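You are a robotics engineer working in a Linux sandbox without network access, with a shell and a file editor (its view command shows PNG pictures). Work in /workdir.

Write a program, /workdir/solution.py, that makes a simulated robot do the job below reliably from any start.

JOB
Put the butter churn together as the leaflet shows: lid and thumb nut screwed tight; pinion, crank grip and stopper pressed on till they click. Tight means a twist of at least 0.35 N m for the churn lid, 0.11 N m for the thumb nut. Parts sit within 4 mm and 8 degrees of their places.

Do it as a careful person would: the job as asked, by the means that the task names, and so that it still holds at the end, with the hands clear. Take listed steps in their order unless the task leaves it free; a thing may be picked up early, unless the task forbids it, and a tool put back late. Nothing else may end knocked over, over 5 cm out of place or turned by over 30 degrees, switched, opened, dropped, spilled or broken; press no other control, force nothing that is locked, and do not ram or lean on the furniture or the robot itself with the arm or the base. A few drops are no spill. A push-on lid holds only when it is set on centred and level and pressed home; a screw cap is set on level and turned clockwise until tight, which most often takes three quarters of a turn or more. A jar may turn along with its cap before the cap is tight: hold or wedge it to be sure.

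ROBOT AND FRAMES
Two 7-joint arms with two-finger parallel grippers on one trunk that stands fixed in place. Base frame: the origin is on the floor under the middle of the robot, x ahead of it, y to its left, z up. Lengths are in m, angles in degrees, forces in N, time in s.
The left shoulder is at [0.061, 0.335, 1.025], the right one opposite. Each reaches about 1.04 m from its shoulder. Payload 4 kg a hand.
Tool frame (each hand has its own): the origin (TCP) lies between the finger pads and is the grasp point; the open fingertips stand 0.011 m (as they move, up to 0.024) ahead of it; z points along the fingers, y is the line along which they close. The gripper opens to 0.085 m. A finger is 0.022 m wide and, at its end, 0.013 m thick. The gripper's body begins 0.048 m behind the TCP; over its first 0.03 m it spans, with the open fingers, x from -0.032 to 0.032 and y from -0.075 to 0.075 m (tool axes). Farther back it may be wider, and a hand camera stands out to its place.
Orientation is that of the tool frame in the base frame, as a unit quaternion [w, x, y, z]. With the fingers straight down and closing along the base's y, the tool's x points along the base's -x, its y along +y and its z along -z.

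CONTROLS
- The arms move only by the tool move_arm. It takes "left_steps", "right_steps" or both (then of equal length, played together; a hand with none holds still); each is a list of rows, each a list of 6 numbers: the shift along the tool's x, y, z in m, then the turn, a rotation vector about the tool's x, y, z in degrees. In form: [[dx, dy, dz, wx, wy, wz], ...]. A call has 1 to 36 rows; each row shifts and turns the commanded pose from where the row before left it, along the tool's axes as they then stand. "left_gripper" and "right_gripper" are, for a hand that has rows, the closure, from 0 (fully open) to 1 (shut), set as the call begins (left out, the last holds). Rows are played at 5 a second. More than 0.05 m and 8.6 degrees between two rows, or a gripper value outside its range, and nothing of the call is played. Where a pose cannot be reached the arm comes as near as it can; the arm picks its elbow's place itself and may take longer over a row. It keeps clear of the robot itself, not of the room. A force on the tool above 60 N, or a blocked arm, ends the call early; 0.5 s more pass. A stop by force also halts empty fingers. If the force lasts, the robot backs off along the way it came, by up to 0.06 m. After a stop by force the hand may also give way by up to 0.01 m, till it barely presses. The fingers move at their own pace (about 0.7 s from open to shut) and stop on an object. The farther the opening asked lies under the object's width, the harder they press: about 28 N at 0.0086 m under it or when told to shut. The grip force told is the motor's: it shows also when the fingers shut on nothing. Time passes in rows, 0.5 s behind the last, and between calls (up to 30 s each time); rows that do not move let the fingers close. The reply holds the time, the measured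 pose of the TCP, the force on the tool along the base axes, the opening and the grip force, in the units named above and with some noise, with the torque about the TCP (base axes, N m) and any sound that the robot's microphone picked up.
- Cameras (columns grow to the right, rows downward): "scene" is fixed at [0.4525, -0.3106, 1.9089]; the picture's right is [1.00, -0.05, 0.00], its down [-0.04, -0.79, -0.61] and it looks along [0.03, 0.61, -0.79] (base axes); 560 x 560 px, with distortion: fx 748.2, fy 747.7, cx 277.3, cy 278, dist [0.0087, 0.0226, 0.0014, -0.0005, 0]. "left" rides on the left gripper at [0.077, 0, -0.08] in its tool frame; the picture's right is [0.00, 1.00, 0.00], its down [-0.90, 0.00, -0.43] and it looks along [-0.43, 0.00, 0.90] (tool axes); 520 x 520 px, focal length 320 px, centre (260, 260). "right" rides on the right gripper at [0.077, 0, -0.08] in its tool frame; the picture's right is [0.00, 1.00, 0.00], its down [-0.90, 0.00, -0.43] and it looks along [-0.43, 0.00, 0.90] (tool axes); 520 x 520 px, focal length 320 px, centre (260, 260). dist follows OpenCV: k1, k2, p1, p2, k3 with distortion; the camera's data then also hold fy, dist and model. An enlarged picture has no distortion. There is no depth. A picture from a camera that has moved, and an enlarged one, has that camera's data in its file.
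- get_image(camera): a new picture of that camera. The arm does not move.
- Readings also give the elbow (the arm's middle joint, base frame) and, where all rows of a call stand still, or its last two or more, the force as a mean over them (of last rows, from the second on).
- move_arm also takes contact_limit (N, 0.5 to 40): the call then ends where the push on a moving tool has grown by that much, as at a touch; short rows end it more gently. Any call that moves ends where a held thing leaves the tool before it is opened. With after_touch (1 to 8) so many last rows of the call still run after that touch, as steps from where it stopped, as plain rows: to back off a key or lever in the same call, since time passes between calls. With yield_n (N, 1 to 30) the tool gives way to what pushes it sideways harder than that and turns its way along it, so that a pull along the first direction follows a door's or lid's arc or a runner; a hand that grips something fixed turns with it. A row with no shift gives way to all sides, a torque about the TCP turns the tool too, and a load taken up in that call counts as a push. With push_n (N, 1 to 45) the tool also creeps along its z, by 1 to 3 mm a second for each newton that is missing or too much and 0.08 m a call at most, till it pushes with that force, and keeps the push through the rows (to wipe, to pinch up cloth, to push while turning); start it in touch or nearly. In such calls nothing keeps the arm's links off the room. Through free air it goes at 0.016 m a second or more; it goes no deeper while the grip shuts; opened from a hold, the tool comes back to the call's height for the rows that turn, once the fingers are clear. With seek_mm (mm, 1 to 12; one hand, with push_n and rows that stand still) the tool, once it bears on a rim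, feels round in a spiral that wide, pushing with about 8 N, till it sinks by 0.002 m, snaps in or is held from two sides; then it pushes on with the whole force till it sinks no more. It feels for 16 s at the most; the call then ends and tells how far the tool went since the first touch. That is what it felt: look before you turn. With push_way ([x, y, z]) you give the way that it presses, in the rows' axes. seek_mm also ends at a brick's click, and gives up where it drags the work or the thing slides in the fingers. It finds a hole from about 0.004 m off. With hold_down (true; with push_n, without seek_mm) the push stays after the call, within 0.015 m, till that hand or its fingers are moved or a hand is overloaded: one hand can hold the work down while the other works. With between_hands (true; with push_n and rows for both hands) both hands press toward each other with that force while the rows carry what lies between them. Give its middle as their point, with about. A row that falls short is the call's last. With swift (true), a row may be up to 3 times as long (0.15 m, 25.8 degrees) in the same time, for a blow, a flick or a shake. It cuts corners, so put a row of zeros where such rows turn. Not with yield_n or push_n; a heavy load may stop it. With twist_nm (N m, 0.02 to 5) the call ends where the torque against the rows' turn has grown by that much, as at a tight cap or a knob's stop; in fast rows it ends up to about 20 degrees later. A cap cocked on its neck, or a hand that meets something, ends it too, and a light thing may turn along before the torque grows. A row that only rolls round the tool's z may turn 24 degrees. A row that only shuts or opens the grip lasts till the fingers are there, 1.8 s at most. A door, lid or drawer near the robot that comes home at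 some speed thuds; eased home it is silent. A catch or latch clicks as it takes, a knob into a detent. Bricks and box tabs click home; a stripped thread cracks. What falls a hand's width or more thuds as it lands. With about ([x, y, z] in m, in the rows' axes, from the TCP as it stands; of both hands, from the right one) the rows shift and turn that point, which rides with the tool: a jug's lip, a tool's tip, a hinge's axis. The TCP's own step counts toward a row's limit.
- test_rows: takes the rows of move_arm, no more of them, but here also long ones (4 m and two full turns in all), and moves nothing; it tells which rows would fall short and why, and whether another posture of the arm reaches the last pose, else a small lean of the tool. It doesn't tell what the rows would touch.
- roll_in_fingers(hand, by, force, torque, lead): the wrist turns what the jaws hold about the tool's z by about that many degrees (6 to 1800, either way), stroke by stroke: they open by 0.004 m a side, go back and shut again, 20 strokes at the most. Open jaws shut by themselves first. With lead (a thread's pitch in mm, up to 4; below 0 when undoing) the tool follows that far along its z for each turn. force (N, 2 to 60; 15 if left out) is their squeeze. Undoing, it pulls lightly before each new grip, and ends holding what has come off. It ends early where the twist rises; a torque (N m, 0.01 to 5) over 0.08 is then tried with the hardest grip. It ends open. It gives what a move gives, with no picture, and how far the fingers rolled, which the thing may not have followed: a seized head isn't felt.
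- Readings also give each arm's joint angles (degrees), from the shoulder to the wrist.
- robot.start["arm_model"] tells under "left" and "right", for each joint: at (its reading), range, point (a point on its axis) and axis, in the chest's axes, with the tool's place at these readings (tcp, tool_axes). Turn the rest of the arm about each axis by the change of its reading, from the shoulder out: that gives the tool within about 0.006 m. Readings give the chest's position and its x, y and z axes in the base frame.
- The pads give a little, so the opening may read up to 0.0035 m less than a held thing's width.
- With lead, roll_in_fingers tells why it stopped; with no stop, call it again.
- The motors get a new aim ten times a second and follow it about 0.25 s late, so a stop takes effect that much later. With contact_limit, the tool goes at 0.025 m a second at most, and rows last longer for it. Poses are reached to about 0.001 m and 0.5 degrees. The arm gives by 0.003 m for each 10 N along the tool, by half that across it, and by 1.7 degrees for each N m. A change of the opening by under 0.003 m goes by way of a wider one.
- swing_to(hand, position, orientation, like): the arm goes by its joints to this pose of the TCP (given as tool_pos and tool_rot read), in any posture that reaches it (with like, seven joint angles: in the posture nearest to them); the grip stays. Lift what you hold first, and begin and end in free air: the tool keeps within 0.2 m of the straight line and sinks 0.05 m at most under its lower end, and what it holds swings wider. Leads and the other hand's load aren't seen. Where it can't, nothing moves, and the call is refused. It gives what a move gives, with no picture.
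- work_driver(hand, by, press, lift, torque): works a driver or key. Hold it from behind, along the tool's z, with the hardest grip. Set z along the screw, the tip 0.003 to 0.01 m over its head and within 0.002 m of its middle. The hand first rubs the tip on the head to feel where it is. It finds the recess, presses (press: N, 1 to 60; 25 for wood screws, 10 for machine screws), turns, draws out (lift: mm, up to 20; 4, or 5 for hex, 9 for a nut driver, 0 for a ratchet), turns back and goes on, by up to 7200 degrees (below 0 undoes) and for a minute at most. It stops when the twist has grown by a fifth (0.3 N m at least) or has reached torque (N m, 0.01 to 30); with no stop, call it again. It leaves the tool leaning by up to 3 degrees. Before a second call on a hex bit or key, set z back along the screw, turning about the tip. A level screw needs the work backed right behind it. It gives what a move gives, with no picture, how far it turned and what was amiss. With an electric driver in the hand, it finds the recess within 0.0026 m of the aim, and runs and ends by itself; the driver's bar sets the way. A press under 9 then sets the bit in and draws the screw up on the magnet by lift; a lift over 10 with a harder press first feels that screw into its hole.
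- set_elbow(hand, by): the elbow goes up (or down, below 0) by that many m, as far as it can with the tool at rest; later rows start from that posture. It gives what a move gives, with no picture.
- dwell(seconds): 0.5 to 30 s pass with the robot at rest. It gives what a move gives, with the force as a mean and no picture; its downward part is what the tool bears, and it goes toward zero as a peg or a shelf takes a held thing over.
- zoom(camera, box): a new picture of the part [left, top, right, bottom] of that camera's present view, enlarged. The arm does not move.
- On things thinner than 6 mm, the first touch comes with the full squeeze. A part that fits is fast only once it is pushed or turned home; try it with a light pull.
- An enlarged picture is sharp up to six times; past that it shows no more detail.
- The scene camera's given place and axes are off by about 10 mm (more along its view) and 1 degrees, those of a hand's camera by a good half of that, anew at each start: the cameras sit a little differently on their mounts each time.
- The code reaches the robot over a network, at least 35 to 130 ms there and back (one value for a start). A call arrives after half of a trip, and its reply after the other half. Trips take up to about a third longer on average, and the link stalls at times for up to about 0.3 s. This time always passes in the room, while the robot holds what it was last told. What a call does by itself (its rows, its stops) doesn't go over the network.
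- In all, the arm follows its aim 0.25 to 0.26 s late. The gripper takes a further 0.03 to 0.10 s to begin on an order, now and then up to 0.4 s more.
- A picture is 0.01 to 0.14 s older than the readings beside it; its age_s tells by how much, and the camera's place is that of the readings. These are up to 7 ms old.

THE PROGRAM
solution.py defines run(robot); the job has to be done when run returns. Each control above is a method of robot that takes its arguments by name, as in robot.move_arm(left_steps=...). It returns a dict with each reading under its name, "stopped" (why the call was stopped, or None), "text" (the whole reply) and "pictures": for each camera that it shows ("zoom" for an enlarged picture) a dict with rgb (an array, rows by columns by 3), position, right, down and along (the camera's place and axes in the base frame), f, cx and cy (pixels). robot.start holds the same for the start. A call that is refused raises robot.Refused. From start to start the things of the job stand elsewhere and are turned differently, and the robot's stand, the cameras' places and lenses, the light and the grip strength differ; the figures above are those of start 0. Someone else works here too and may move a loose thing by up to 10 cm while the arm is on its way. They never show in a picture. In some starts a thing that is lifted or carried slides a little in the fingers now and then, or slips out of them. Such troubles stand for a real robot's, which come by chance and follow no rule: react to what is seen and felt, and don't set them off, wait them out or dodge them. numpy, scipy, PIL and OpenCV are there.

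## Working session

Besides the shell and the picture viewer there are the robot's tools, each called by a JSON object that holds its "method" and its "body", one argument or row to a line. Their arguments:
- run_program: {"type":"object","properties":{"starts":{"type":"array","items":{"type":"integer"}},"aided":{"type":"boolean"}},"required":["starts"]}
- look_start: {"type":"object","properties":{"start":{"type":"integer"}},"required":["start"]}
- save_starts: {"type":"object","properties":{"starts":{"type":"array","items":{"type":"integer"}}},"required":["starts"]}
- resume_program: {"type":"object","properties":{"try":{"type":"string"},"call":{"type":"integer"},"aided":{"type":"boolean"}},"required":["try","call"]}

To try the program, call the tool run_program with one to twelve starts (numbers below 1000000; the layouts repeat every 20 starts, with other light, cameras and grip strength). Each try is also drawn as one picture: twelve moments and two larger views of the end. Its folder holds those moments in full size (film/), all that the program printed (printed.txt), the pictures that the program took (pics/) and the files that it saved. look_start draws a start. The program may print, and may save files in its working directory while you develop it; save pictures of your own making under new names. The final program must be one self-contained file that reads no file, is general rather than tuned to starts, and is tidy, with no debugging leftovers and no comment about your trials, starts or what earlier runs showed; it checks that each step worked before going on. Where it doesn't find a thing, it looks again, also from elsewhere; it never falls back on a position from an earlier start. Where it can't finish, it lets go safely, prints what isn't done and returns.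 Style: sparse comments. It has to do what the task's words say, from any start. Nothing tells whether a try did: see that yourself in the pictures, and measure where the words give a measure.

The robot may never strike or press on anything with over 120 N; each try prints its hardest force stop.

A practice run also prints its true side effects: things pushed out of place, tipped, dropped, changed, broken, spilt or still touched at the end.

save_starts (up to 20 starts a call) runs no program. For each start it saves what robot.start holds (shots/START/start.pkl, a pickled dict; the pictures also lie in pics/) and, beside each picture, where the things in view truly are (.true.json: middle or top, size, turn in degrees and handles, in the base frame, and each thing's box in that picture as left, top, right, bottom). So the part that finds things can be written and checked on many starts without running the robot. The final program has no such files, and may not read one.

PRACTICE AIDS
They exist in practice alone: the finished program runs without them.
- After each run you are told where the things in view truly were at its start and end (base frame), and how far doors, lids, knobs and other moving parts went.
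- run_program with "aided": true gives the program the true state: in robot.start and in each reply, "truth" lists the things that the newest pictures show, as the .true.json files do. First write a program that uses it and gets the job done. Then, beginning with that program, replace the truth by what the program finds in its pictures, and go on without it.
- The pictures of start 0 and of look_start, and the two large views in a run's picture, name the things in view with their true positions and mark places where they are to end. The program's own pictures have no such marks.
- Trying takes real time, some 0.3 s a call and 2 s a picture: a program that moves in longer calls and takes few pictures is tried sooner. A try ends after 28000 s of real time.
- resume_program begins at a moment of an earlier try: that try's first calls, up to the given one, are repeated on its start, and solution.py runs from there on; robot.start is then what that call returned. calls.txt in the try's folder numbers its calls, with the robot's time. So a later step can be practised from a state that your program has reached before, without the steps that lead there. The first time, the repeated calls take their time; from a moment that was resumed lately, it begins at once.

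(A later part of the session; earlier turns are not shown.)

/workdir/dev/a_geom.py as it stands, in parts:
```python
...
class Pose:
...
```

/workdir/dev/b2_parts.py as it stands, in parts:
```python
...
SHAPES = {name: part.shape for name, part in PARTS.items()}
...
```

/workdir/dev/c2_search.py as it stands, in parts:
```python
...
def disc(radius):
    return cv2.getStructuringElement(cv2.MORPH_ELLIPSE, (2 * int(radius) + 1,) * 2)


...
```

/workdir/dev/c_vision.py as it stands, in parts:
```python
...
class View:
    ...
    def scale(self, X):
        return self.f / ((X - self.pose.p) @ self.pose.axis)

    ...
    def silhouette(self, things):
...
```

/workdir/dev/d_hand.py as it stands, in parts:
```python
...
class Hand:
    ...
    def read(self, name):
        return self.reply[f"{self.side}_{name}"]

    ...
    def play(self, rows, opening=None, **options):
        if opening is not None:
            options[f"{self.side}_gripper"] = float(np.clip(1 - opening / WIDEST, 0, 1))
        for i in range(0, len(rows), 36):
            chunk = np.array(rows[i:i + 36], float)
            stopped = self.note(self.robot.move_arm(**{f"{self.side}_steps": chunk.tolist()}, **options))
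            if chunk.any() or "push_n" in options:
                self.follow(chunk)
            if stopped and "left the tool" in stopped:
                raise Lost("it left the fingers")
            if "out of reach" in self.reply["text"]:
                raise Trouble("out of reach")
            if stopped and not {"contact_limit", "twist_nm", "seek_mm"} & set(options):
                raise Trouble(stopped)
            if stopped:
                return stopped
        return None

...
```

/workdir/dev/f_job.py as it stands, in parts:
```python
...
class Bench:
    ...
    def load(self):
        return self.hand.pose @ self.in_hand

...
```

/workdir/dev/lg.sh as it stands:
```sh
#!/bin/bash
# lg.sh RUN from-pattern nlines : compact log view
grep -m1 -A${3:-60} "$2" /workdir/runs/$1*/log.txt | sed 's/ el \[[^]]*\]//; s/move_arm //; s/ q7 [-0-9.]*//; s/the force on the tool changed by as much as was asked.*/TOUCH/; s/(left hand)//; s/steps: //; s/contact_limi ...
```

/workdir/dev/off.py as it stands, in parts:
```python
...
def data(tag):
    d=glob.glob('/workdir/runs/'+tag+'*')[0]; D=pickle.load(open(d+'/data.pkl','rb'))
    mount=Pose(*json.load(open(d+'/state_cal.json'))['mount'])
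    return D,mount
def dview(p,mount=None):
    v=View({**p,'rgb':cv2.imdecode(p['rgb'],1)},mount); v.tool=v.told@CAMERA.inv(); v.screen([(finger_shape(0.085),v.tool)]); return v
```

View /workdir/v/a.png

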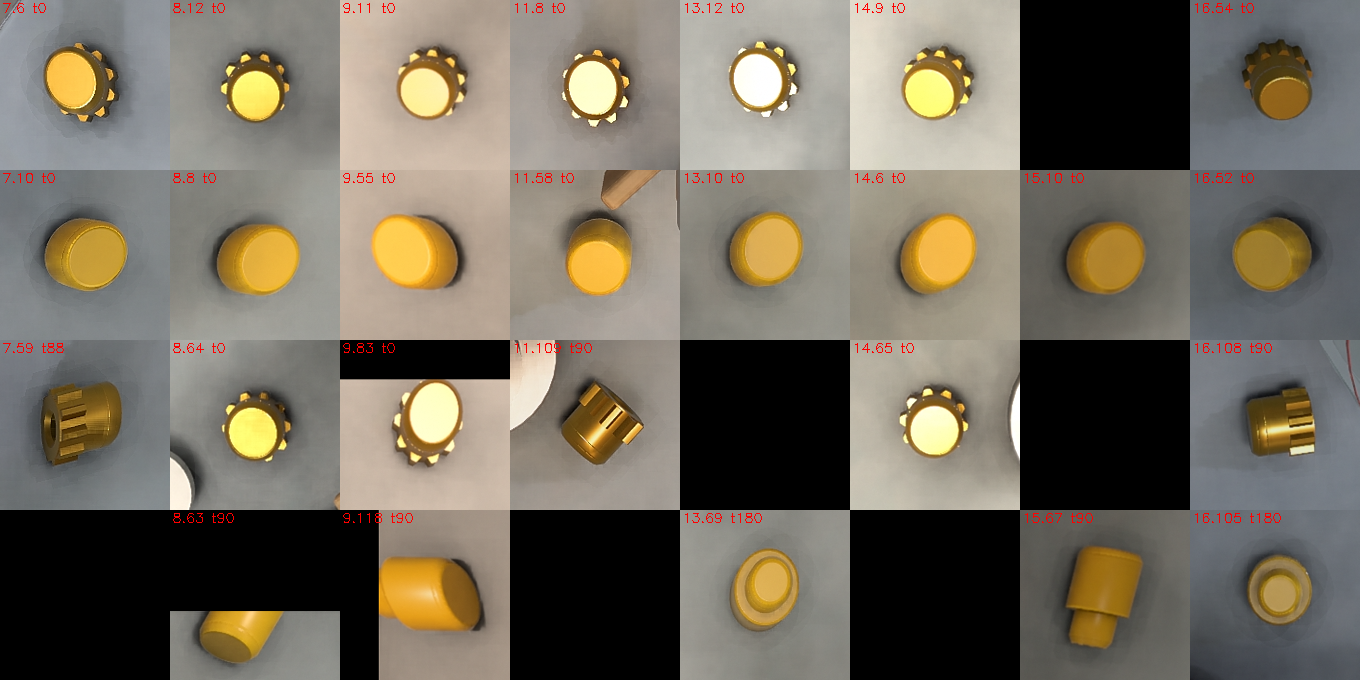

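```bash
cd /workdir && (OMP_NUM_THREADS=1 timeout 560 python3 dev/t9.py dropped 7 9 13 15 >/tmp/a.log 2>&1 &) ; cat > dev/t15.py <<'E'
exec(open('/workdir/dev/off.py').read())
O=[o for f in glob.glob(f'/workdir/v/id_{sys.argv[1]}_*.pkl') for o in pickle.load(open(f,'rb'))]
DD={}; R={}
for o in O:
    if o['vis']<0.9 or o['true'] not in ('pinion','stopper','grip','nut','bush') or o['score']<0.35 or o['name'] not in ('pinion','stopper',o['true']): continue
    tag=o['tag']
    if tag not in DD: DD[tag]=data('021_start'+tag)
    v=dview(DD[tag][0][o['i']],None if sys.argv[1]=='first' else DD[tag][1]); P=Pose(*o['pose'])
    m=cv2.erode(v.silhouette([(SHAPES[o['name']],P)]),disc(0.001*v.scale(P.p)))>0
    ar=cv2.dilate(m.astype('u1'),disc(0.015*v.scale(P.p)))>m
    red=v.tone[m][:,0]-np.median(v.tone[ar][:,0])
    lo,hi=np.percentile(red,[10,90])
    R.setdefault((o['true'],o['name']),[]).append((lo,hi-lo,np.minimum(v.slope[m],0.1).mean()))
for k,a in sorted(R.items()): print(k,len(a),*[np.percentile(np.array(a)[:,j],[0,5,50,95,100]).round(2 if j<2 else 3) for j in range(3)])
E
OMP_NUM_THREADS=1 python3 dev/t15.py first
```

```text
('bush', 'bush') 24 [-0.43 -0.39 -0.25 -0.12 -0.1 ] [0.34 0.42 0.64 0.82 0.83] [0.012 0.016 0.017 0.02  0.021]
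('grip', 'grip') 15 [-0.92 -0.89 -0.8  -0.71 -0.7 ] [0.69 0.69 0.73 0.81 0.84] [0.02  0.02  0.023 0.029 0.029]
('grip', 'stopper') 5 [-0.57 -0.56 -0.54 -0.51 -0.51] [0.43 0.43 0.46 0.52 0.54] [0.017 0.017 0.021 0.023 0.023]
('nut', 'nut') 23 [-1.26 -1.24 -1.01 -0.65 -0.5 ] [0.19 0.25 0.46 0.61 0.63] [0.012 0.012 0.017 0.02  0.021]
('pinion', 'pinion') 17 [-0.58 -0.56 -0.51 -0.28 -0.24] [0.44 0.53 0.72 0.9  0.91] [0.043 0.043 0.05  0.052 0.053]
('pinion', 'stopper') 17 [-0.55 -0.54 -0.51 -0.3  -0.24] [0.41 0.5  0.71 0.89 0.89] [0.045 0.045 0.051 0.053 0.054]
('stopper', 'pinion') 14 [-0.24 -0.19 -0.    0.13  0.14] [0.3  0.31 0.41 0.58 0.65] [0.023 0.024 0.029 0.033 0.035]
('stopper', 'stopper') 14 [-0.2  -0.2   0.03  0.16  0.18] [0.27 0.29 0.35 0.6  0.6 ] [0.024 0.024 0.029 0.036 0.036]
```

```bash
cd /workdir && for f in runs/0*/log.txt; do grep -H -m3 -B6 "left the tool" $f | grep -v "^--" | sed 's/ el \[[^]]*\]//; s/move_arm //; s/ q7 [-0-9.]*//; s/runs.//; s/.log.txt//; s/steps: //' | grep -v "check_grip\|locate" | cut -c1-190 | tail -7; done 2>/dev/null | head -90
```

```text
020_start0-  > sight lid
020_start0-  < sight True 
020_start0-  #38 t67.2 {3} (679.9,373.4,823.2 yaw -21.8 tilt 0.3) F [-0.8, 0.5, -0.5] Tz 0.01 w 0.0519
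020_start0-  #39 t69.8 {10, contact_limit: 6} (681.1,373.8,784.0 yaw -21.8 tilt 0.3) F [-0.2, -0.2, 0.7] Tz 0.02 w 0.0519
020_start0-  #40 t71.1 {1, gripper: 1.0} (681.2,373.7,784.2 yaw -21.8 tilt 0.3) F [0.4, -0.5, -0.2] Tz -0.03 w 0.0298
020_start0:  #41 t73.0 {5} (680.6,374.4,815.8 yaw -21.8 tilt 0.3) F [-0.4, 0.2, 0.3] Tz 0.0 w 0.0 stopped in row 5 (left hand): the held thing left the tool; the commanded pose is now the me
020_start6-  #41 t67.3 {3} (706.7,419.8,824.1 yaw -21.9 tilt 0.2) F [-0.3, -0.2, -0.4] Tz -0.02 w 0.0516
020_start6-  #42 t69.9 {10, contact_limit: 6} (707.5,420.2,783.2 yaw -21.9 tilt 0.3) F [-0.7, -0.3, -0.7] Tz 0.01 w 0.0516
020_start6-  #43 t71.1 {1, gripper: 1.0} (707.4,420.2,783.2 yaw -21.9 tilt 0.3) F [0.0, -0.6, 0.5] Tz 0.01 w 0.0302
020_start6-  #44 t72.7 {5} (707.9,420.1,814.2 yaw -21.9 tilt 0.3) F [-0.7, 0.6, -1.3] Tz 0.02 w 0.0302
020_start6: #46 t75.4 {15} (653.3,428.6,925.0 yaw -31.4 tilt 0.7) F [0.1, 0.0, 2.4] Tz 0.01 w 0.0002 stopped in row 9 (left hand): the held thing left the tool; the commanded pose is now the
021_start13- #175 t195.0 {3} (429.1,662.6,941.9 yaw 0.0 tilt 0.2) F [0.0, 0.2, 0.4] Tz 0.0 w 0.03
021_start13- #176 t197.6 {10, contact_limit: 6} (431.3,663.2,902.6 yaw 0.0 tilt 0.2) F [0.4, 0.0, 0.6] Tz -0.01 w 0.03
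021_start13- #177 t198.7 {1, gripper: 1.0} (431.3,663.2,902.5 yaw -0.0 tilt 0.4) F [0.0, 0.2, 1.1] Tz -0.03 w 0.0077
021_start13- #178 t200.3 {5} (431.6,663.2,932.8 yaw -0.0 tilt 0.3) F [0.0, -0.2, 0.1] Tz 0.01 w 0.0077
021_start13:#180 t202.5 {10} (405.6,648.2,1009.6 yaw 0.0 tilt 1.3) F [-0.8, -0.4, -0.9] Tz 0.03 w 0.0 stopped in row 7 (left hand): the held thing left the tool; the commanded pose is now th
```

```bash
cd /workdir && grep -c "Lost" runs/02*/log.txt; grep -H "Lost" runs/02*/log.txt | cut -c1-150; for r in 020_start4 020_start0; do grep -B12 "Lost" runs/$r/log.txt | sed 's/ el \[[^]]*\]//; s/move_arm //; s/ q7 [-0-9.]*//; s/steps: //' | cut -c1-210 | tail -16; done; cat /tmp/a.log; ls v/id*
```

```text
runs/020_start0/log.txt:2
runs/020_start1/log.txt:0
runs/020_start3/log.txt:0
runs/020_start4/log.txt:0
runs/020_start5/log.txt:0
runs/020_start6/log.txt:4
runs/021_start11/log.txt:0
runs/021_start13/log.txt:0
runs/021_start14/log.txt:0
runs/021_start15/log.txt:0
runs/021_start16/log.txt:0
runs/021_start7/log.txt:0
runs/021_start8/log.txt:0
runs/021_start9/log.txt:0
runs/020_start0/log.txt: ! pick Lost('it left the fingers')
runs/020_start0/log.txt:! fit Lost('it left the fingers')
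runs/020_start6/log.txt:! fit Lost('it left the fingers')
runs/020_start6/log.txt:  ! check_grip Lost('the fingers are empty')
runs/020_start6/log.txt: ! pick Lost('the fingers are empty')
runs/020_start6/log.txt:! fit Lost('the fingers are empty')
TRUTH churn dasher [0.578, 0.528, 0.828] -9.0 tilt 0 [0.747, 0.909] [0.062, 0.062, 0.162]
MARK dasher call 35
> fit lid
 > pick lid
  #36 t64.8 {16, gripper: 0.388} (679.2,374.2,838.9 yaw -21.8 tilt 0.3) F [-0.1, 0.9, 0.7] Tz 0.0 w 0.0519
  > sight lid
   locate ['lid'] Fit(679.4,373.6,739.5 yaw -22.0 tilt 0.0) s=0.54
  < sight True 
  #38 t67.2 {3} (679.9,373.4,823.2 yaw -21.8 tilt 0.3) F [-0.8, 0.5, -0.5] Tz 0.01 w 0.0519
  #39 t69.8 {10, contact_limit: 6} (681.1,373.8,784.0 yaw -21.8 tilt 0.3) F [-0.2, -0.2, 0.7] Tz 0.02 w 0.0519
  #40 t71.1 {1, gripper: 1.0} (681.2,373.7,784.2 yaw -21.8 tilt 0.3) F [0.4, -0.5, -0.2] Tz -0.03 w 0.0298
  #41 t73.0 {5} (680.6,374.4,815.8 yaw -21.8 tilt 0.3) F [-0.4, 0.2, 0.3] Tz 0.0 w 0.0 stopped in row 5 (left hand): the held thing left the tool; the commanded pose is now the measured one
 ! pick Lost('it left the fingers')
! fit Lost('it left the fingers')
v/id_first_7.pkl
v/id_first_8.pkl
```

```bash
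cd /workdir && ls runs/020_start1 runs/020_start1/film | head -40; for r in runs/020* runs/019*; do echo $r $(grep "TRUTH churn jar" $r/log.txt | awk '{print $4,$5,$7}' | uniq | tr '\n' ' ') "| search:" $(grep "> search" $r/log.txt | awk '{print $3}'); done; for r in runs/021*; do echo $r $(grep "FAIL" $r/log.txt); done; ls v/id*; python3 - <<'E'
import json,glob
for f in sorted(glob.glob('/workdir/shots/*/pics/*scene.true.json'))[:20]:
    T=json.load(open(f)); T=T if isinstance(T,list) else T.get('things',T)
    d={t['name']:t for t in T}
    l=[t for n,t in d.items() if 'leaf' in n or 'instr' in n or 'sheet' in n]
    print(f.split('/')[3],d['churn jar']['centre'][:2],[(t['centre'][:2],t['yaw']) for t in l], [n for n in d if n not in ('stopper','drive gear','pinion gear','shaft bush','churn jar','churn crank','thumb nut','crank grip','churn lid','churn dasher','dasher block')])
E
```

```text
runs/020_start1:
calls.txt
film
film.png
log.txt
pics
printed.txt
snap.pkl
solution.py
state_bush.json
state_cal.json
state_crank.json
state_dasher.json
state_gear.json
state_grip.json
state_lid.json
state_nut.json
state_pinion.json
state_stopper.json

runs/020_start1/film:
00_0s.png
01_21s.png
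02_41s.png
03_67s.png
04_88s.png
05_119s.png
06_144s.png
07_185s.png
08_234s.png
09_292s.png
10_479s.png
11_544s.png
runs/020_start0 [0.559, 0.545, -41.0 [0.565, 0.543, -49.0 | search:
runs/020_start1 [0.516, 0.508, -27.0 [0.516, 0.507, -27.0 [0.516, 0.507, -28.0 [0.517, 0.507, -28.0 | search:
runs/020_start3 [0.5, 0.498, -43.0 [0.499, 0.497, -40.0 [0.499, 0.496, -41.0 [0.504, 0.502, -50.0 [0.505, 0.502, -51.0 [0.504, 0.502, -50.0 | search:
runs/020_start4 [0.562, 0.542, -17.0 [0.569, 0.543, -26.0 | search:
runs/020_start5 [0.577, 0.522, -26.0 [0.577, 0.522, -23.0 [0.579, 0.524, -28.0 [0.578, 0.524, -28.0 | search:
runs/020_start6 [0.5, 0.509, -45.0 | search:
runs/019_start2 [0.533, 0.497, -62.0 [0.532, 0.497, -58.0 [0.532, 0.497, -57.0 | search:
runs/021_start11
runs/021_start13 FAIL bush the fingers missed it FAIL dasher it left the fingers
runs/021_start14
runs/021_start15 FAIL nut the fingers missed it
runs/021_start16 FAIL gear the fingers missed it FAIL bush it is not where it was
runs/021_start7
runs/021_start8 FAIL pinion the fingers missed it
runs/021_start9 FAIL pinion the fingers missed it
v/id_first_7.pkl
v/id_first_8.pkl
0 [0.559, 0.545] [] []
1 [0.516, 0.508] [([0.769, 0.737], -41.0)] ['churn leaflet']
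10 [0.562, 0.515] [([0.679, 0.695], -46.0)] ['churn leaflet']
11 [0.579, 0.514] [] []
12 [0.483, 0.508] [([0.674, 0.758], -50.0)] ['churn leaflet']
13 [0.535, 0.504] [] []
14 [0.538, 0.544] [] []
15 [0.52, 0.503] [([0.666, 0.772], -44.0)] ['churn leaflet']
16 [0.513, 0.526] [([0.753, 0.753], -51.0)] ['churn leaflet']
17 [0.579, 0.514] [] []
18 [0.548, 0.502] [([0.811, 0.596], -51.0)] ['churn leaflet']
19 [0.53, 0.545] [([0.711, 0.723], -51.0)] ['churn leaflet']
2 [0.533, 0.497] [] []
3 [0.5, 0.498] [] []
4 [0.562, 0.542] [] []
5 [0.577, 0.522] [([0.697, 0.76], -47.0)] ['churn leaflet']
6 [0.5, 0.509] [([0.744, 0.755], -38.0)] ['churn leaflet']
7 [0.54, 0.548] [] []
8 [0.551, 0.511] [([0.666, 0.752], -57.0)] ['churn leaflet']
9 [0.566, 0.522] [] []
```

```bash
cd /workdir && dev/lg.sh 020_start0 "> fit dasher" 42 170; grep -n "TRUTH churn jar" runs/020_start0/log.txt runs/020_start4/log.txt runs/020_start3/log.txt| cut -c1-120
```

```text
> fit dasher
 > pick dasher
  #20 t37.0 {10, gripper: 0.647} (432.5,672.2,962.6 yaw -0.1 tilt 0.1) F [0.3, -0.2, 0.5] Tz -0.01 w 0.0303
   locate ['dasher'] Fit(432.7,672.4,747.5 yaw 9.9 tilt 0.0) s=0.56
  #22 t39.1 {3} (433.8,672.9,940.7 yaw -0.1 tilt 0.2) F [-0.9, -0.3, 1.7] Tz 0.0 w 0.0303
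  #23 t41.7 {10, cl: 6} (432.4,672.8,901.6 yaw 0.0 tilt 0.3) F [0.0, 0.4, 0.4] Tz -0.02 w 0.0303
  #24 t42.9 {1, gripper: 1.0} (432.4,672.7,901.7 yaw 0.0 tilt 0.3) F [-0.7, 0.0, 0.2] Tz -0.01 w 0.0077
  #25 t44.6 {5} (432.7,672.8,931.6 yaw 0.0 tilt 0.3) F [0.3, 0.2, -0.7] Tz 0.03 w 0.0077
  < check_grip Fit(434.0,672.8,776.8 yaw 10.0 tilt 0.4) s=0.56 in_hand (0.1,-0.2,-154.4 yaw 10.1 tilt 0.1)
 #27 t48.8 {16} (622.4,513.8,1042.4 yaw -20.0 tilt 0.2) F [0.3, 0.2, -1.7] Tz 0.01 w 0.0077
  locate ['jar'] Fit(579.2,527.3,739.5 yaw -40.7 tilt 0.0) s=0.61
 < check_grip Fit(624.2,512.4,887.9 yaw -10.2 tilt 0.8) s=0.57 in_hand (1.2,-0.2,-154.5 yaw 10.0 tilt 0.9)
 #30 t51.7 {6} (579.3,527.1,1039.1 yaw -20.0 tilt 1.1) F [0.2, -0.3, -1.6] Tz -0.02 w 0.0077
 #31 t53.9 {8} (581.1,527.0,950.4 yaw -20.1 tilt 1.1) F [-0.2, 0.0, -0.7] Tz -0.02 w 0.0077
 > slide_on (579.2,527.3,746.0 yaw -10.0 tilt 0.0) (579.2,527.3,770.0 yaw -10.0 tilt 0.0)
  #32 t55.3 {4} (581.4,526.4,929.8 yaw -20.1 tilt 1.1) F [-0.3, -0.1, -0.6] Tz 0.0 w 0.0077
  #33 t57.7 {9, cl: 6} (580.9,526.8,900.8 yaw -20.0 tilt 1.2) F [-0.1, 0.8, 1.6] Tz -0.02 w 0.0077
  #34 t59.4 {5, push_n: 7.0} (581.7,526.7,900.6 yaw -20.1 tilt 1.1) F [0.1, -0.6, 7.7] Tz -0.01 w 0.0077
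 < slide_on True 
  #35 t60.8 {1, gripper: 0.647} (581.7,526.6,900.6 yaw -20.1 tilt 1.1) F [0.6, 0.1, 0.4] Tz 0.02 w 0.03
TRUTH churn jar [0.559, 0.545, 0.802] -41.0 tilt 0 [0.74, 0.865] [0.165, 0.112, 0.125]
TRUTH churn dasher [0.578, 0.528, 0.828] -9.0 tilt 0 [0.747, 0.909] [0.062, 0.062, 0.162]
MARK dasher call 35
> fit lid
 > pick lid
  #36 t64.8 {16, gripper: 0.388} (679.2,374.2,838.9 yaw -21.8 tilt 0.3) F [-0.1, 0.9, 0.7] Tz 0.0 w 0.0519
   locate ['lid'] Fit(679.4,373.6,739.5 yaw -22.0 tilt 0.0) s=0.54
  #38 t67.2 {3} (679.9,373.4,823.2 yaw -21.8 tilt 0.3) F [-0.8, 0.5, -0.5] Tz 0.01 w 0.0519
  #39 t69.8 {10, cl: 6} (681.1,373.8,784.0 yaw -21.8 tilt 0.3) F [-0.2, -0.2, 0.7] Tz 0.02 w 0.0519
  #40 t71.1 {1, gripper: 1.0} (681.2,373.7,784.2 yaw -21.8 tilt 0.3) F [0.4, -0.5, -0.2] Tz -0.03 w 0.0298
  #41 t73.0 {5} (680.6,374.4,815.8 yaw -21.8 tilt 0.3) F [-0.4, 0.2, 0.3] Tz 0.0 w 0.0 stopped in row 5 : the held thing left the tool; the commanded pose is now the meas
 ! pick Lost('it left the fingers')
! fit Lost('it left the fingers')
#42 t75.5 {5, gripper: 0} (680.6,374.3,815.7 yaw -21.8 tilt 0.3) F [0.1, 0.1, -0.1] Tz 0.0 w 0.085
runs/020_start0/log.txt:48:TRUTH churn jar [0.559, 0.545, 0.802] -41.0 tilt 0 [0.74, 0.865] [0.165, 0.112, 0.125]
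runs/020_start0/log.txt:114:TRUTH churn jar [0.565, 0.543, 0.802] -49.0 tilt 0 [0.74, 0.865] [0.165, 0.112, 0.125]
runs/020_start4/log.txt:51:TRUTH churn jar [0.562, 0.542, 0.802] -17.0 tilt 0 [0.74, 0.865] [0.165, 0.112, 0.125]
runs/020_start4/log.txt:141:TRUTH churn jar [0.569, 0.543, 0.802] -26.0 tilt 0 [0.74, 0.865] [0.165, 0.112, 0.125]
runs/020_start3/log.txt:48:TRUTH churn jar [0.5, 0.498, 0.802] -43.0 tilt 0 [0.74, 0.865] [0.165, 0.112, 0.125]
runs/020_start3/log.txt:100:TRUTH churn jar [0.499, 0.497, 0.802] -40.0 tilt 0 [0.74, 0.865] [0.165, 0.112, 0.125]
runs/020_start3/log.txt:157:TRUTH churn jar [0.499, 0.497, 0.802] -40.0 tilt 0 [0.74, 0.865] [0.165, 0.112, 0.125]
runs/020_start3/log.txt:189:TRUTH churn jar [0.499, 0.497, 0.802] -40.0 tilt 0 [0.74, 0.865] [0.165, 0.112, 0.125]
runs/020_start3/log.txt:221:TRUTH churn jar [0.499, 0.496, 0.802] -41.0 tilt 0 [0.74, 0.865] [0.165, 0.112, 0.125]
runs/020_start3/log.txt:253:TRUTH churn jar [0.499, 0.496, 0.802] -41.0 tilt 0 [0.74, 0.865] [0.165, 0.112, 0.125]
runs/020_start3/log.txt:287:TRUTH churn jar [0.504, 0.502, 0.802] -50.0 tilt 0 [0.74, 0.865] [0.165, 0.112, 0.125]
runs/020_start3/log.txt:324:TRUTH churn jar [0.505, 0.502, 0.802] -51.0 tilt 0 [0.74, 0.865] [0.165, 0.112, 0.125]
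runs/020_start3/log.txt:356:TRUTH churn jar [0.504, 0.502, 0.802] -50.0 tilt 0 [0.74, 0.865] [0.165, 0.112, 0.125]
runs/020_start3/log.txt:360:TRUTH churn jar [0.504, 0.502, 0.802] -50.0 tilt 0 [0.74, 0.865] [0.165, 0.112, 0.125]
```

```bash
cd /workdir && dev/lg.sh 020_start3 "> fit crank" 40 190; cat /tmp/a.log; ls v/id*; ps aux | grep t9 | head -3
```

```text
> fit crank
 > pick crank
  #132 t248.1 {16, gripper: 0.576} (579.4,303.5,826.6 yaw -60.8 tilt 0.3) F [-0.6, 0.8, 0.5] Tz -0.02 w 0.0363
   locate ['crank'] Fit(568.2,325.6,740.5 yaw -60.8 tilt 0.0) s=0.64
  #134 t250.0 {3} (579.2,303.3,807.0 yaw -60.8 tilt 0.3) F [1.5, -0.1, -0.5] Tz -0.04 w 0.0363
  #135 t252.8 {11, cl: 6} (580.5,303.4,766.5 yaw -60.8 tilt 0.3) F [1.0, 0.1, -0.8] Tz -0.02 w 0.0363
  #136 t254.0 {1, gripper: 1.0} (580.5,303.4,766.7 yaw -60.8 tilt 0.3) F [0.3, -0.6, -0.7] Tz -0.01 w 0.014
  #137 t255.6 {5} (580.4,303.7,797.0 yaw -60.8 tilt 0.3) F [0.1, 0.7, -0.7] Tz 0.01 w 0.014
  < check_grip Fit(567.9,325.7,770.8 yaw -60.8 tilt 0.1) s=0.67 in_hand (-25.4,0.8,-26.2 yaw -0.0 tilt 0.4)
 #139 t259.2 {13} (603.8,416.6,991.0 yaw -36.4 tilt 0.5) F [0.4, 0.0, -0.4] Tz 0.03 w 0.014
  locate ['lid'] Fit(519.0,479.4,853.5 yaw -37.4 tilt 0.0) s=0.65
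 < check_grip Fit(583.6,431.6,964.7 yaw -36.2 tilt 0.2) s=0.67 in_hand (-25.2,0.8,-26.4 yaw 0.0 tilt 0.3)
 > slide_on (548.0,457.2,919.5 yaw -37.4 tilt 0.0) (548.0,457.2,938.5 yaw -37.4 tilt 0.0)
  #142 t262.1 {6} (566.3,441.2,1004.8 yaw -37.2 tilt 0.3) F [0.6, 0.8, -0.9] Tz 0.01 w 0.014
  #143 t263.9 {6} (567.1,440.8,971.1 yaw -37.2 tilt 0.3) F [0.4, 0.7, -0.3] Tz -0.01 w 0.014
  #144 t266.1 {8, cl: 6} (567.9,441.5,944.9 yaw -37.2 tilt 0.2) F [-0.4, 0.4, 1.2] Tz 0.01 w 0.014
  #145 t267.7 {5, push_n: 7.0} (567.9,441.4,944.9 yaw -37.7 tilt 0.3) F [-0.7, 0.3, 7.4] Tz 0.03 w 0.014
 < slide_on True 
  #146 t269.1 {1, gripper: 0.694} (567.8,441.4,944.8 yaw -37.7 tilt 0.3) F [-0.3, 0.1, 0.7] Tz -0.04 w 0.0256
 #147 t270.9 {6} (567.9,441.0,1002.5 yaw -37.7 tilt 0.3) F [-0.3, 0.3, -0.3] Tz 0.0 w 0.0256
 > sight_in_place crank
 < sight_in_place Fit(547.1,457.5,920.1 yaw -38.3 tilt 6.0) s=0.68 
TRUTH churn jar [0.499, 0.496, 0.802] -41.0 tilt 0 [0.74, 0.865] [0.165, 0.112, 0.125]
TRUTH churn crank [0.572, 0.438, 0.932] -38.0 tilt 6 [0.912, 0.953] [0.082, 0.022, 0.032]
MARK crank call 148
> fit nut
 > pick nut
  #149 t278.7 {16, gripper: 0.415} (516.6,286.8,833.3 yaw -50.1 tilt 0.3) F [0.4, 0.1, -0.3] Tz -0.01 w 0.0497
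   locate ['nut'] Fit(516.7,287.3,740.5 yaw 30.0 tilt 0.0) s=0.79
  #151 t280.5 {3} (516.3,287.0,813.2 yaw -50.1 tilt 0.3) F [0.5, -0.4, -0.2] Tz 0.03 w 0.0497
  #152 t283.1 {10, cl: 6} (516.5,287.0,774.0 yaw -50.1 tilt 0.3) F [0.1, 0.5, 0.2] Tz -0.01 w 0.0497
  #153 t284.3 {1, gripper: 1.0} (516.9,287.1,774.1 yaw -50.1 tilt 0.1) F [0.7, -0.2, 1.0] Tz -0.02 w 0.0273
v/id_first_7.pkl
v/id_first_8.pkl
agent     4071  0.0  0.0   7696  3280 ?        S    12:00   0:00 timeout 560 python3 dev/t9.py dropped 7 9 13 15
agent     4393  0.0  0.0   4320  2652 ?        S    12:04   0:00 grep t9
```

```bash
cd /workdir && sleep 200; cat /tmp/a.log; ls v/id*; ps aux | grep -c "t9.py"; python3 - <<'E'
import json
T=json.load(open('/workdir/shots/1/pics/000_scene.true.json')); T=T if isinstance(T,list) else T.get('things',T)
for t in T: print(t['name'],t['size'])
E
grep -h DROP runs/021*/log.txt | awk '{print $2,$4,$8,$14}' | sort | tr '\n' ';'
```

```text
v/id_dropped_7.pkl
v/id_first_7.pkl
v/id_first_8.pkl
1
churn jar [0.165, 0.112, 0.125]
churn dasher [0.062, 0.062, 0.162]
shaft bush [0.027, 0.026, 0.02]
drive gear [0.05, 0.05, 0.025]
churn crank [0.082, 0.022, 0.032]
churn lid [0.102, 0.102, 0.085]
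pinion gear [0.019, 0.019, 0.02]
thumb nut [0.028, 0.028, 0.022]
crank grip [0.026, 0.026, 0.044]
stopper [0.021, 0.021, 0.028]
dasher block [0.056, 0.056, 0.028]
churn leaflet [0.42, 0.193, 0.265]
bush 0.068 0.038 65;bush 0.080 0.113 180;bush 0.122 0.001 0;bush 0.130 0.001 0;bush 0.151 0.039 65;bush 0.155 0.252 90;crank 0.069 0.033 0;crank 0.090 0.060 90;crank 0.111 0.057 90;crank 0.122 0.031 0;crank 0.124 0.070 0;crank 0.147 0.077 90;crank 0.183 0.101 0;crank 0.185 0.080 0;dasher 0.082 0.132 102;dasher 0.109 0.164 102;dasher 0.130 0.089 78;dasher 0.161 0.108 102;dasher 0.173 0.243 102;dasher 0.192 0.129 102;dasher 0.196 0.128 102;gear 0.101 0.001 0;gear 0.128 0.007 0;gear 0.128 0.015 129;gear 0.148 0.000 0;gear 0.158 0.010 0;gear 0.178 0.042 131;gear 0.196 0.180 0;grip 0.079 0.001 0;grip 0.100 0.001 0;grip 0.144 0.017 84;grip 0.144 0.035 84;grip 0.156 0.093 84;grip 0.182 0.001 0;grip 0.193 0.173 84;grip 0.198 0.216 84;lid 0.071 0.022 0;lid 0.103 0.028 0;lid 0.113 0.031 0;lid 0.141 0.047 0;lid 0.145 0.062 0;lid 0.162 0.054 0;lid 0.185 0.081 99;lid 0.198 0.101 119;nut 0.080 0.000 0;nut 0.108 0.421 180;nut 0.131 0.002 0;nut 0.140 0.130 180;nut 0.147 0.154 180;nut 0.150 0.587 90;nut 0.156 0.066 0;pinion 0.079 0.105 0;pinion 0.131 0.065 88;pinion 0.147 0.131 90;pinion 0.150 0.196 88;pinion 0.187 0.212 90;pinion 0.197 0.050 90;stopper 0.074 0.040 90;stopper 0.075 0.073 180;stopper 0.092 0.107 90;stopper 0.096 0.124 90;stopper 0.121 0.138 180;stopper 0.155 0.025 90;stopper 0.185 0.045 180;stopper 0.204 0.081 90;
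```

```bash
cd /workdir && python3 dev/t10.py dropped; OMP_NUM_THREADS=1 python3 dev/t15.py dropped; python3 - <<'E'
import pickle,numpy as np
O=pickle.load(open('/workdir/v/id_dropped_7.pkl','rb'))
for o in O:
    if o['true']==o['name'] and o['ttilt']>5: print(o['tag'],o['i'],o['name'],f"s{o['score']:.2f} vis{o['vis']:.2f} err{o['err']*1e3:.0f} tilt{o['tilt']:.0f}/{o['ttilt']} r{o['r']*1e3:.0f}",o['col'].round(2))
E
```

```text
jar: t=1.8s n=6 s [0.59 0.59 0.65] ex [0.37 0.39 0.41] q [0.49 0.5  0.52] missed 2 col [-0.05  0.01 -0.23] [-0.03  0.03  0.03]
     false: jar:0.67/0.42(e44,t0/0,y109,7.52) jar:0.64/0.44(e19,t0/0,y-47,7.72)
lid: t=2.7s n=5 s [0.67 0.67 0.69] ex [0.48 0.5  0.54] q [0.57 0.58 0.61] missed 0 col [-0.21 -0.5  -0.32] [-0.08 -0.27 -0.07]
     false:
dasher: t=4.5s n=4 s [0.5  0.54 0.64] ex [0.41 0.41 0.43] q [0.51 0.51 0.52] missed 0 col [ 0.18  0.32 -0.37] [ 0.2   0.36 -0.07]
     false:
gear: t=3.0s n=3 s [0.69 0.72 0.83] ex [0.44 0.46 0.55] q [0.6  0.6  0.62] missed 0 col [ 0.33  0.2  -0.71] [ 1.01  0.59 -0.01]
     false:
crank: t=4.0s n=9 s [0.59 0.61 0.63] ex [0.43 0.6  0.66] q [0.51 0.61 0.65] missed 0 col [-0.04 -0.03  0.11] [0.06 0.06 0.45]
     false:
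bush: t=1.0s n=6 s [0.64 0.72 0.83] ex [0.66 0.67 0.71] q [0.65 0.7  0.78] missed 0 col [-0.04 -0.05  0.18] [0.05 0.07 0.34]
     false: grip:0.54/0.54(e561,t0/65,y-2,15.91) nut:0.43/0.46(e358,t0/0,y-65,9.73) -:0.46/0.43(e258,t88/0,y64,13.73) crank:0.38/0.51(e92,t64/0,y-138,13.68)
nut: t=1.1s n=3 s [0.77 0.78 0.81] ex [0.57 0.58 0.61] q [0.68 0.69 0.69] missed 0 col [ 0.02  0.   -0.74] [ 0.05  0.04 -0.57]
     false: bush:0.52/0.40(e360,t0/0,y-21,9.69) bush:0.42/0.40(e651,t0/180,y111,13.70) grip:0.52/0.33(e556,t0/90,y-93,7.78) grip:0.43/0.37(e80,t0/0,y-48,15.91)
grip: t=1.0s n=3 s [0.56 0.57 0.62] ex [0.44 0.47 0.59] q [0.53 0.54 0.61] missed 0 col [ 0.28  0.36 -0.72] [ 0.29  0.38 -0.65]
     false: bush:0.59/0.52(e607,t1/84,y-9,9.69) bush:0.49/0.54(e530,t0/84,y-120,13.70) bush:0.39/0.53(e514,t0/84,y-120,13.94) nut:0.38/0.52(e251,t0/84,y-9,9.98)
pinion: t=0.9s n=3 s [0.55 0.56 0.63] ex [0.43 0.46 0.59] q [0.48 0.51 0.61] missed 0 col [ 0.15  0.74 -0.45] [ 0.26  0.87 -0.35]
     false: stopper:0.46/0.45(e240,t0/90,y79,13.69) crank:0.47/0.38(e466,t90/88,y-80,7.77) -:0.36/0.45(e38,t90/88,y-93,15.95) stopper:0.33/0.46(e148,t90/88,y100,15.67)
stopper: t=0.5s n=2 s [0.63 0.64 0.67] ex [0.54 0.55 0.58] q [0.62 0.62 0.62] missed 0 col [ 0.2   0.67 -0.13] [ 0.27  1.14 -0.08]
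     false: pinion:0.51/0.38(e427,t0/90,y-44,9.72) pinion:0.51/0.36(e432,t0/90,y-44,9.102) crank:0.39/0.39(e482,t0/90,y-44,9.101) nut:0.41/0.35(e681,t90/90,y179,9.73)
('bush', 'bush') 6 [-0.42 -0.4  -0.22 -0.02  0.02] [0.44 0.45 0.51 0.77 0.85] [0.017 0.017 0.017 0.038 0.043]
('bush', 'pinion') 2 [-0.52 -0.5  -0.36 -0.21 -0.2 ] [0.71 0.73 0.83 0.93 0.94] [0.025 0.026 0.037 0.048 0.049]
('bush', 'stopper') 2 [-0.52 -0.5  -0.35 -0.21 -0.19] [0.7  0.72 0.83 0.95 0.96] [0.03  0.031 0.038 0.045 0.046]
('grip', 'grip') 3 [-0.9  -0.9  -0.87 -0.78 -0.76] [0.74 0.75 0.79 0.82 0.82] [0.022 0.023 0.023 0.029 0.03 ]
('grip', 'pinion') 2 [-0.85 -0.83 -0.7  -0.56 -0.54] [0.5  0.51 0.55 0.59 0.59] [0.023 0.023 0.025 0.027 0.027]
('grip', 'stopper') 1 [-0.57 -0.57 -0.57 -0.57 -0.57] [0.57 0.57 0.57 0.57 0.57] [0.02 0.02 0.02 0.02 0.02]
('nut', 'nut') 3 [-1.24 -1.23 -1.09 -1.03 -1.02] [0.4  0.42 0.51 0.56 0.56] [0.014 0.014 0.017 0.019 0.019]
('nut', 'pinion') 3 [-1.21 -1.19 -1.02 -0.72 -0.68] [0.2  0.22 0.41 0.54 0.56] [0.012 0.013 0.019 0.021 0.021]
('nut', 'stopper') 2 [-1.23 -1.22 -1.14 -1.06 -1.05] [0.43 0.44 0.5  0.55 0.56] [0.024 0.024 0.025 0.025 0.025]
('pinion', 'pinion') 3 [-0.51 -0.51 -0.5  -0.37 -0.35] [0.61 0.62 0.69 0.7  0.71] [0.05  0.05  0.05  0.055 0.056]
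('pinion', 'stopper') 3 [-0.49 -0.49 -0.46 -0.32 -0.31] [0.54 0.55 0.66 0.67 0.67] [0.048 0.049 0.052 0.052 0.052]
('stopper', 'pinion') 1 [0.14 0.14 0.14 0.14 0.14] [0.27 0.27 0.27 0.27 0.27] [0.053 0.053 0.053 0.053 0.053]
('stopper', 'stopper') 2 [0.13 0.13 0.16 0.18 0.18] [0.28 0.28 0.28 0.28 0.28] [0.035 0.036 0.044 0.052 0.053]
7 53 dasher s0.62 vis1.00 err2 tilt102/102 r45 [ 0.2   0.36 -0.07]
7 55 gear s0.83 vis1.00 err2 tilt129/129 r31 [ 0.73  0.42 -0.5 ]
7 59 pinion s0.55 vis1.00 err3 tilt89/88 r19 [ 0.26  0.87 -0.45]
7 77 crank s0.59 vis1.00 err2 tilt91/90 r22 [0.04 0.04 0.32]
7 79 bush s0.64 vis1.00 err2 tilt179/180 r20 [0.04 0.06 0.18]
9 65 dasher s0.47 vis0.82 err4 tilt102/102 r32 [ 0.2   0.36 -0.16]
9 66 gear s0.69 vis1.00 err1 tilt130/131 r25 [ 1.01  0.59 -0.71]
9 68 stopper s0.69 vis0.65 err2 tilt91/90 r16 [ 0.22  0.9  -0.29]
9 96 grip s0.64 vis0.56 err2 tilt84/84 r23 [ 0.26  0.36 -0.63]
9 100 gear s0.65 vis0.11 err18 tilt130/131 r17 [ 1.01  0.6  -0.74]
13 69 stopper s0.63 vis1.00 err2 tilt179/180 r15 [ 0.2   0.67 -0.08]
13 71 grip s0.62 vis1.00 err0 tilt84/84 r25 [ 0.28  0.36 -0.65]
13 89 grip s0.49 vis0.33 err7 tilt84/84 r18 [ 0.25  0.31 -0.69]
15 63 dasher s0.66 vis1.00 err4 tilt78/78 r40 [ 0.19  0.34 -0.13]
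15 64 dasher s0.65 vis1.00 err4 tilt78/78 r31 [ 0.19  0.34 -0.15]
15 65 bush s0.84 vis1.00 err1 tilt65/65 r22 [0.05 0.07 0.26]
15 67 stopper s0.71 vis1.00 err2 tilt89/90 r16 [ 0.27  1.14 -0.13]
15 94 bush s0.46 vis0.34 err3 tilt65/65 r18 [ 0.02  0.03 -0.3 ]
```

```bash
cd /workdir && dev/lg.sh 020_start1 "> fit nut" 32 520 | tail -20; dev/lg.sh 020_start1 "> screw_lid" 26 200
```

```text
  #160 t295.1 {5} (651.0,267.3,803.4 yaw -49.9 tilt 0.1) F [-0.1, 0.3, 0.2] Tz -0.01 w 0.0274
  < check_grip Fit(650.3,266.6,770.4 yaw 39.9 tilt 0.4) s=0.81 in_hand (-0.1,0.5,-33.6 yaw 89.7 tilt 0.2)
 #162 t299.6 {17} (614.2,457.4,1006.4 yaw -24.7 tilt 0.2) F [1.0, -0.2, -0.7] Tz 0.02 w 0.0274
  locate ['lid'] Fit(538.0,494.9,853.5 yaw -25.5 tilt 0.0) s=0.59
 < check_grip Fit(613.7,457.7,973.4 yaw 64.9 tilt 0.3) s=0.86 in_hand (-0.1,0.5,-33.6 yaw 89.5 tilt 0.2)
 > slide_on (571.0,479.2,938.5 yaw 64.5 tilt 0.0) (571.0,479.2,938.5 yaw 64.5 tilt 0.0)
  #165 t302.4 {6} (570.3,478.3,1013.1 yaw -24.7 tilt 0.2) F [0.5, 0.5, -0.3] Tz 0.01 w 0.0274
  #166 t304.2 {6} (571.0,477.6,976.6 yaw -25.2 tilt 0.2) F [0.1, -0.3, -0.4] Tz 0.01 w 0.0274
  #167 t305.6 {4, cl: 6} (572.1,479.0,971.6 yaw -25.2 tilt 0.2) F [2.7, 0.9, 2.3] Tz 0.0 w 0.0274
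  #168 t307.2 {5, push_n: 7.0} (572.0,479.0,971.5 yaw -25.2 tilt 0.2) F [1.8, 1.1, 6.2] Tz -0.03 w 0.0274
 < slide_on True 
 > screw_nut
  #169 t374.5 roll_in_fingers {hand: left, by: 1800, force: 20, torque: 0.16, lead: 1.25} (573.2,478.5,969.5 yaw 24.7 tilt 0.1) F [0.4, 0.7, 0.3] Tz -0.03 w 0.0411 fingers rolled: 1030.0 strokes: 6
  #170 t454.6 roll_in_fingers {hand: left, by: 1800, force: 20, torque: 0.16, lead: 1.25} (573.0,478.2,967.5 yaw 90.2 tilt 0.3) F [0.3, -0.4, 1.1] Tz 0.03 w 0.0411 fingers rolled: 882.0 strokes: 7 stopped: the twist at the wrist rose to the torque asked for
  #171 t455.4 {1, gripper: 0.529} (573.0,478.2,967.4 yaw 90.2 tilt 0.5) F [-0.6, 0.1, -1.0] Tz -0.03 w 0.0411
 #172 t456.9 {5} (572.6,477.8,1026.5 yaw 90.2 tilt 0.4) F [0.3, 0.5, 0.6] Tz 0.03 w 0.0411
 > sight_in_place nut
 < sight_in_place Fit(571.4,477.7,932.1 yaw -179.9 tilt 0.0) s=0.84 
TRUTH churn jar [0.517, 0.507, 0.802] -28.0 tilt 0 [0.74, 0.865] [0.165, 0.112, 0.125]
TRUTH thumb nut [0.573, 0.479, 0.942] -60.0 tilt 0 [0.931, 0.953] [0.028, 0.028, 0.022]
 > screw_lid [0.5388 0.4954 0.859 ]
  #52 t96.2 {28, push_n: 14.0, twist_nm: 0.17} (539.8,494.0,900.9 yaw 103.6 tilt 0.6) F [0.8, -2.2, 11.3] Tz 0.07 w 0.03
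   #53 t98.4 {1, gripper: 0.459} (539.7,494.0,900.8 yaw 103.6 tilt 0.6) F [-0.3, 0.2, -0.1] Tz 0.02 w 0.0464
  #54 t100.0 {5} (538.7,495.7,977.2 yaw 103.6 tilt 0.5) F [-0.6, 0.2, 0.4] Tz -0.01 w 0.0464
  #55 t105.7 {26} (539.1,493.9,987.5 yaw -76.4 tilt 0.5) F [0.0, -0.5, 0.3] Tz -0.02 w 0.0464
  #56 t106.6 set_elbow {hand: left, by: 0.15} (539.1,494.0,987.4 yaw -76.4 tilt 0.5) F [0.0, 0.4, -0.1] Tz -0.02 w 0.0464 left hand out of reach, approached as far as the arm can: row 1
  #57 t108.4 {6} (540.0,493.9,930.2 yaw -76.4 tilt 0.7) F [-0.4, 0.5, 0.6] Tz 0.01 w 0.0464
  #58 t110.6 {8, cl: 6} (538.4,493.8,900.4 yaw -76.4 tilt 0.7) F [-0.4, 0.2, 1.0] Tz 0.0 w 0.0464
  #59 t111.7 {1, gripper: 1.0} (539.6,494.1,901.1 yaw -76.4 tilt 0.6) F [2.2, 0.5, 0.4] Tz -0.03 w 0.03
  #60 t115.6 {23, push_n: 14.0, twist_nm: 0.17} (537.5,494.6,899.1 yaw 166.0 tilt 0.5) F [-1.6, 0.6, 0.5] Tz -0.11 w 0.03 stopped in row 17 : the torque grew by the amount asked; the commanded pose is
  #61 t117.4 {6, push_n: 25.0} (538.7,494.9,897.7 yaw 161.7 tilt 0.8) F [-5.9, -0.2, 25.5] Tz -0.06 w 0.0297
  #62 t119.1 {6, push_n: 25.0} (539.5,494.8,895.6 yaw 157.0 tilt 0.8) F [-5.3, -1.1, 24.1] Tz -0.15 w 0.0297
  #63 t120.9 {6, push_n: 25.0} (539.9,494.5,894.2 yaw 153.3 tilt 0.7) F [-3.2, -0.7, 24.7] Tz 0.14 w 0.0294
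  #64 t122.7 {6, push_n: 25.0} (540.0,494.5,894.0 yaw 148.9 tilt 0.6) F [-4.1, 1.0, 26.3] Tz 0.39 w 0.029
  #65 t124.5 {6, push_n: 25.0} (540.0,494.5,894.0 yaw 144.8 tilt 0.6) F [-2.6, -0.7, 24.7] Tz 0.47 w 0.029
  #66 t126.2 {6, push_n: 25.0} (540.0,494.5,893.9 yaw 140.2 tilt 0.6) F [-3.6, -0.8, 25.0] Tz 0.56 w 0.029
   #67 t128.1 {1, gripper: 0.459} (540.0,494.4,893.8 yaw 140.2 tilt 0.5) F [-0.1, 0.5, -0.8] Tz 0.05 w 0.0464
  #68 t135.9 {36} (537.5,493.5,986.9 yaw -27.1 tilt 0.1) F [0.1, 0.5, 0.6] Tz 0.01 w 0.0464
  #69 t136.7 {1} (537.4,493.5,986.8 yaw -27.1 tilt 0.1) F [-0.5, 0.3, -1.1] Tz -0.03 w 0.0464
  #70 t137.6 set_elbow {hand: left, by: 0.15} (537.5,493.5,986.9 yaw -27.1 tilt 0.1) F [-0.1, 0.4, 0.6] Tz 0.02 w 0.0464 left hand out of reach, approached as far as the arm can: row 1
   locate ['lid'] Fit(537.8,495.7,853.5 yaw -25.0 tilt 0.0) s=0.58
TRUTH churn jar [0.516, 0.507, 0.802] -27.0 tilt 0 [0.74, 0.865] [0.165, 0.112, 0.125]
TRUTH churn lid [0.54, 0.495, 0.896] -25.0 tilt 0 [0.853, 0.938] [0.102, 0.102, 0.085]
```

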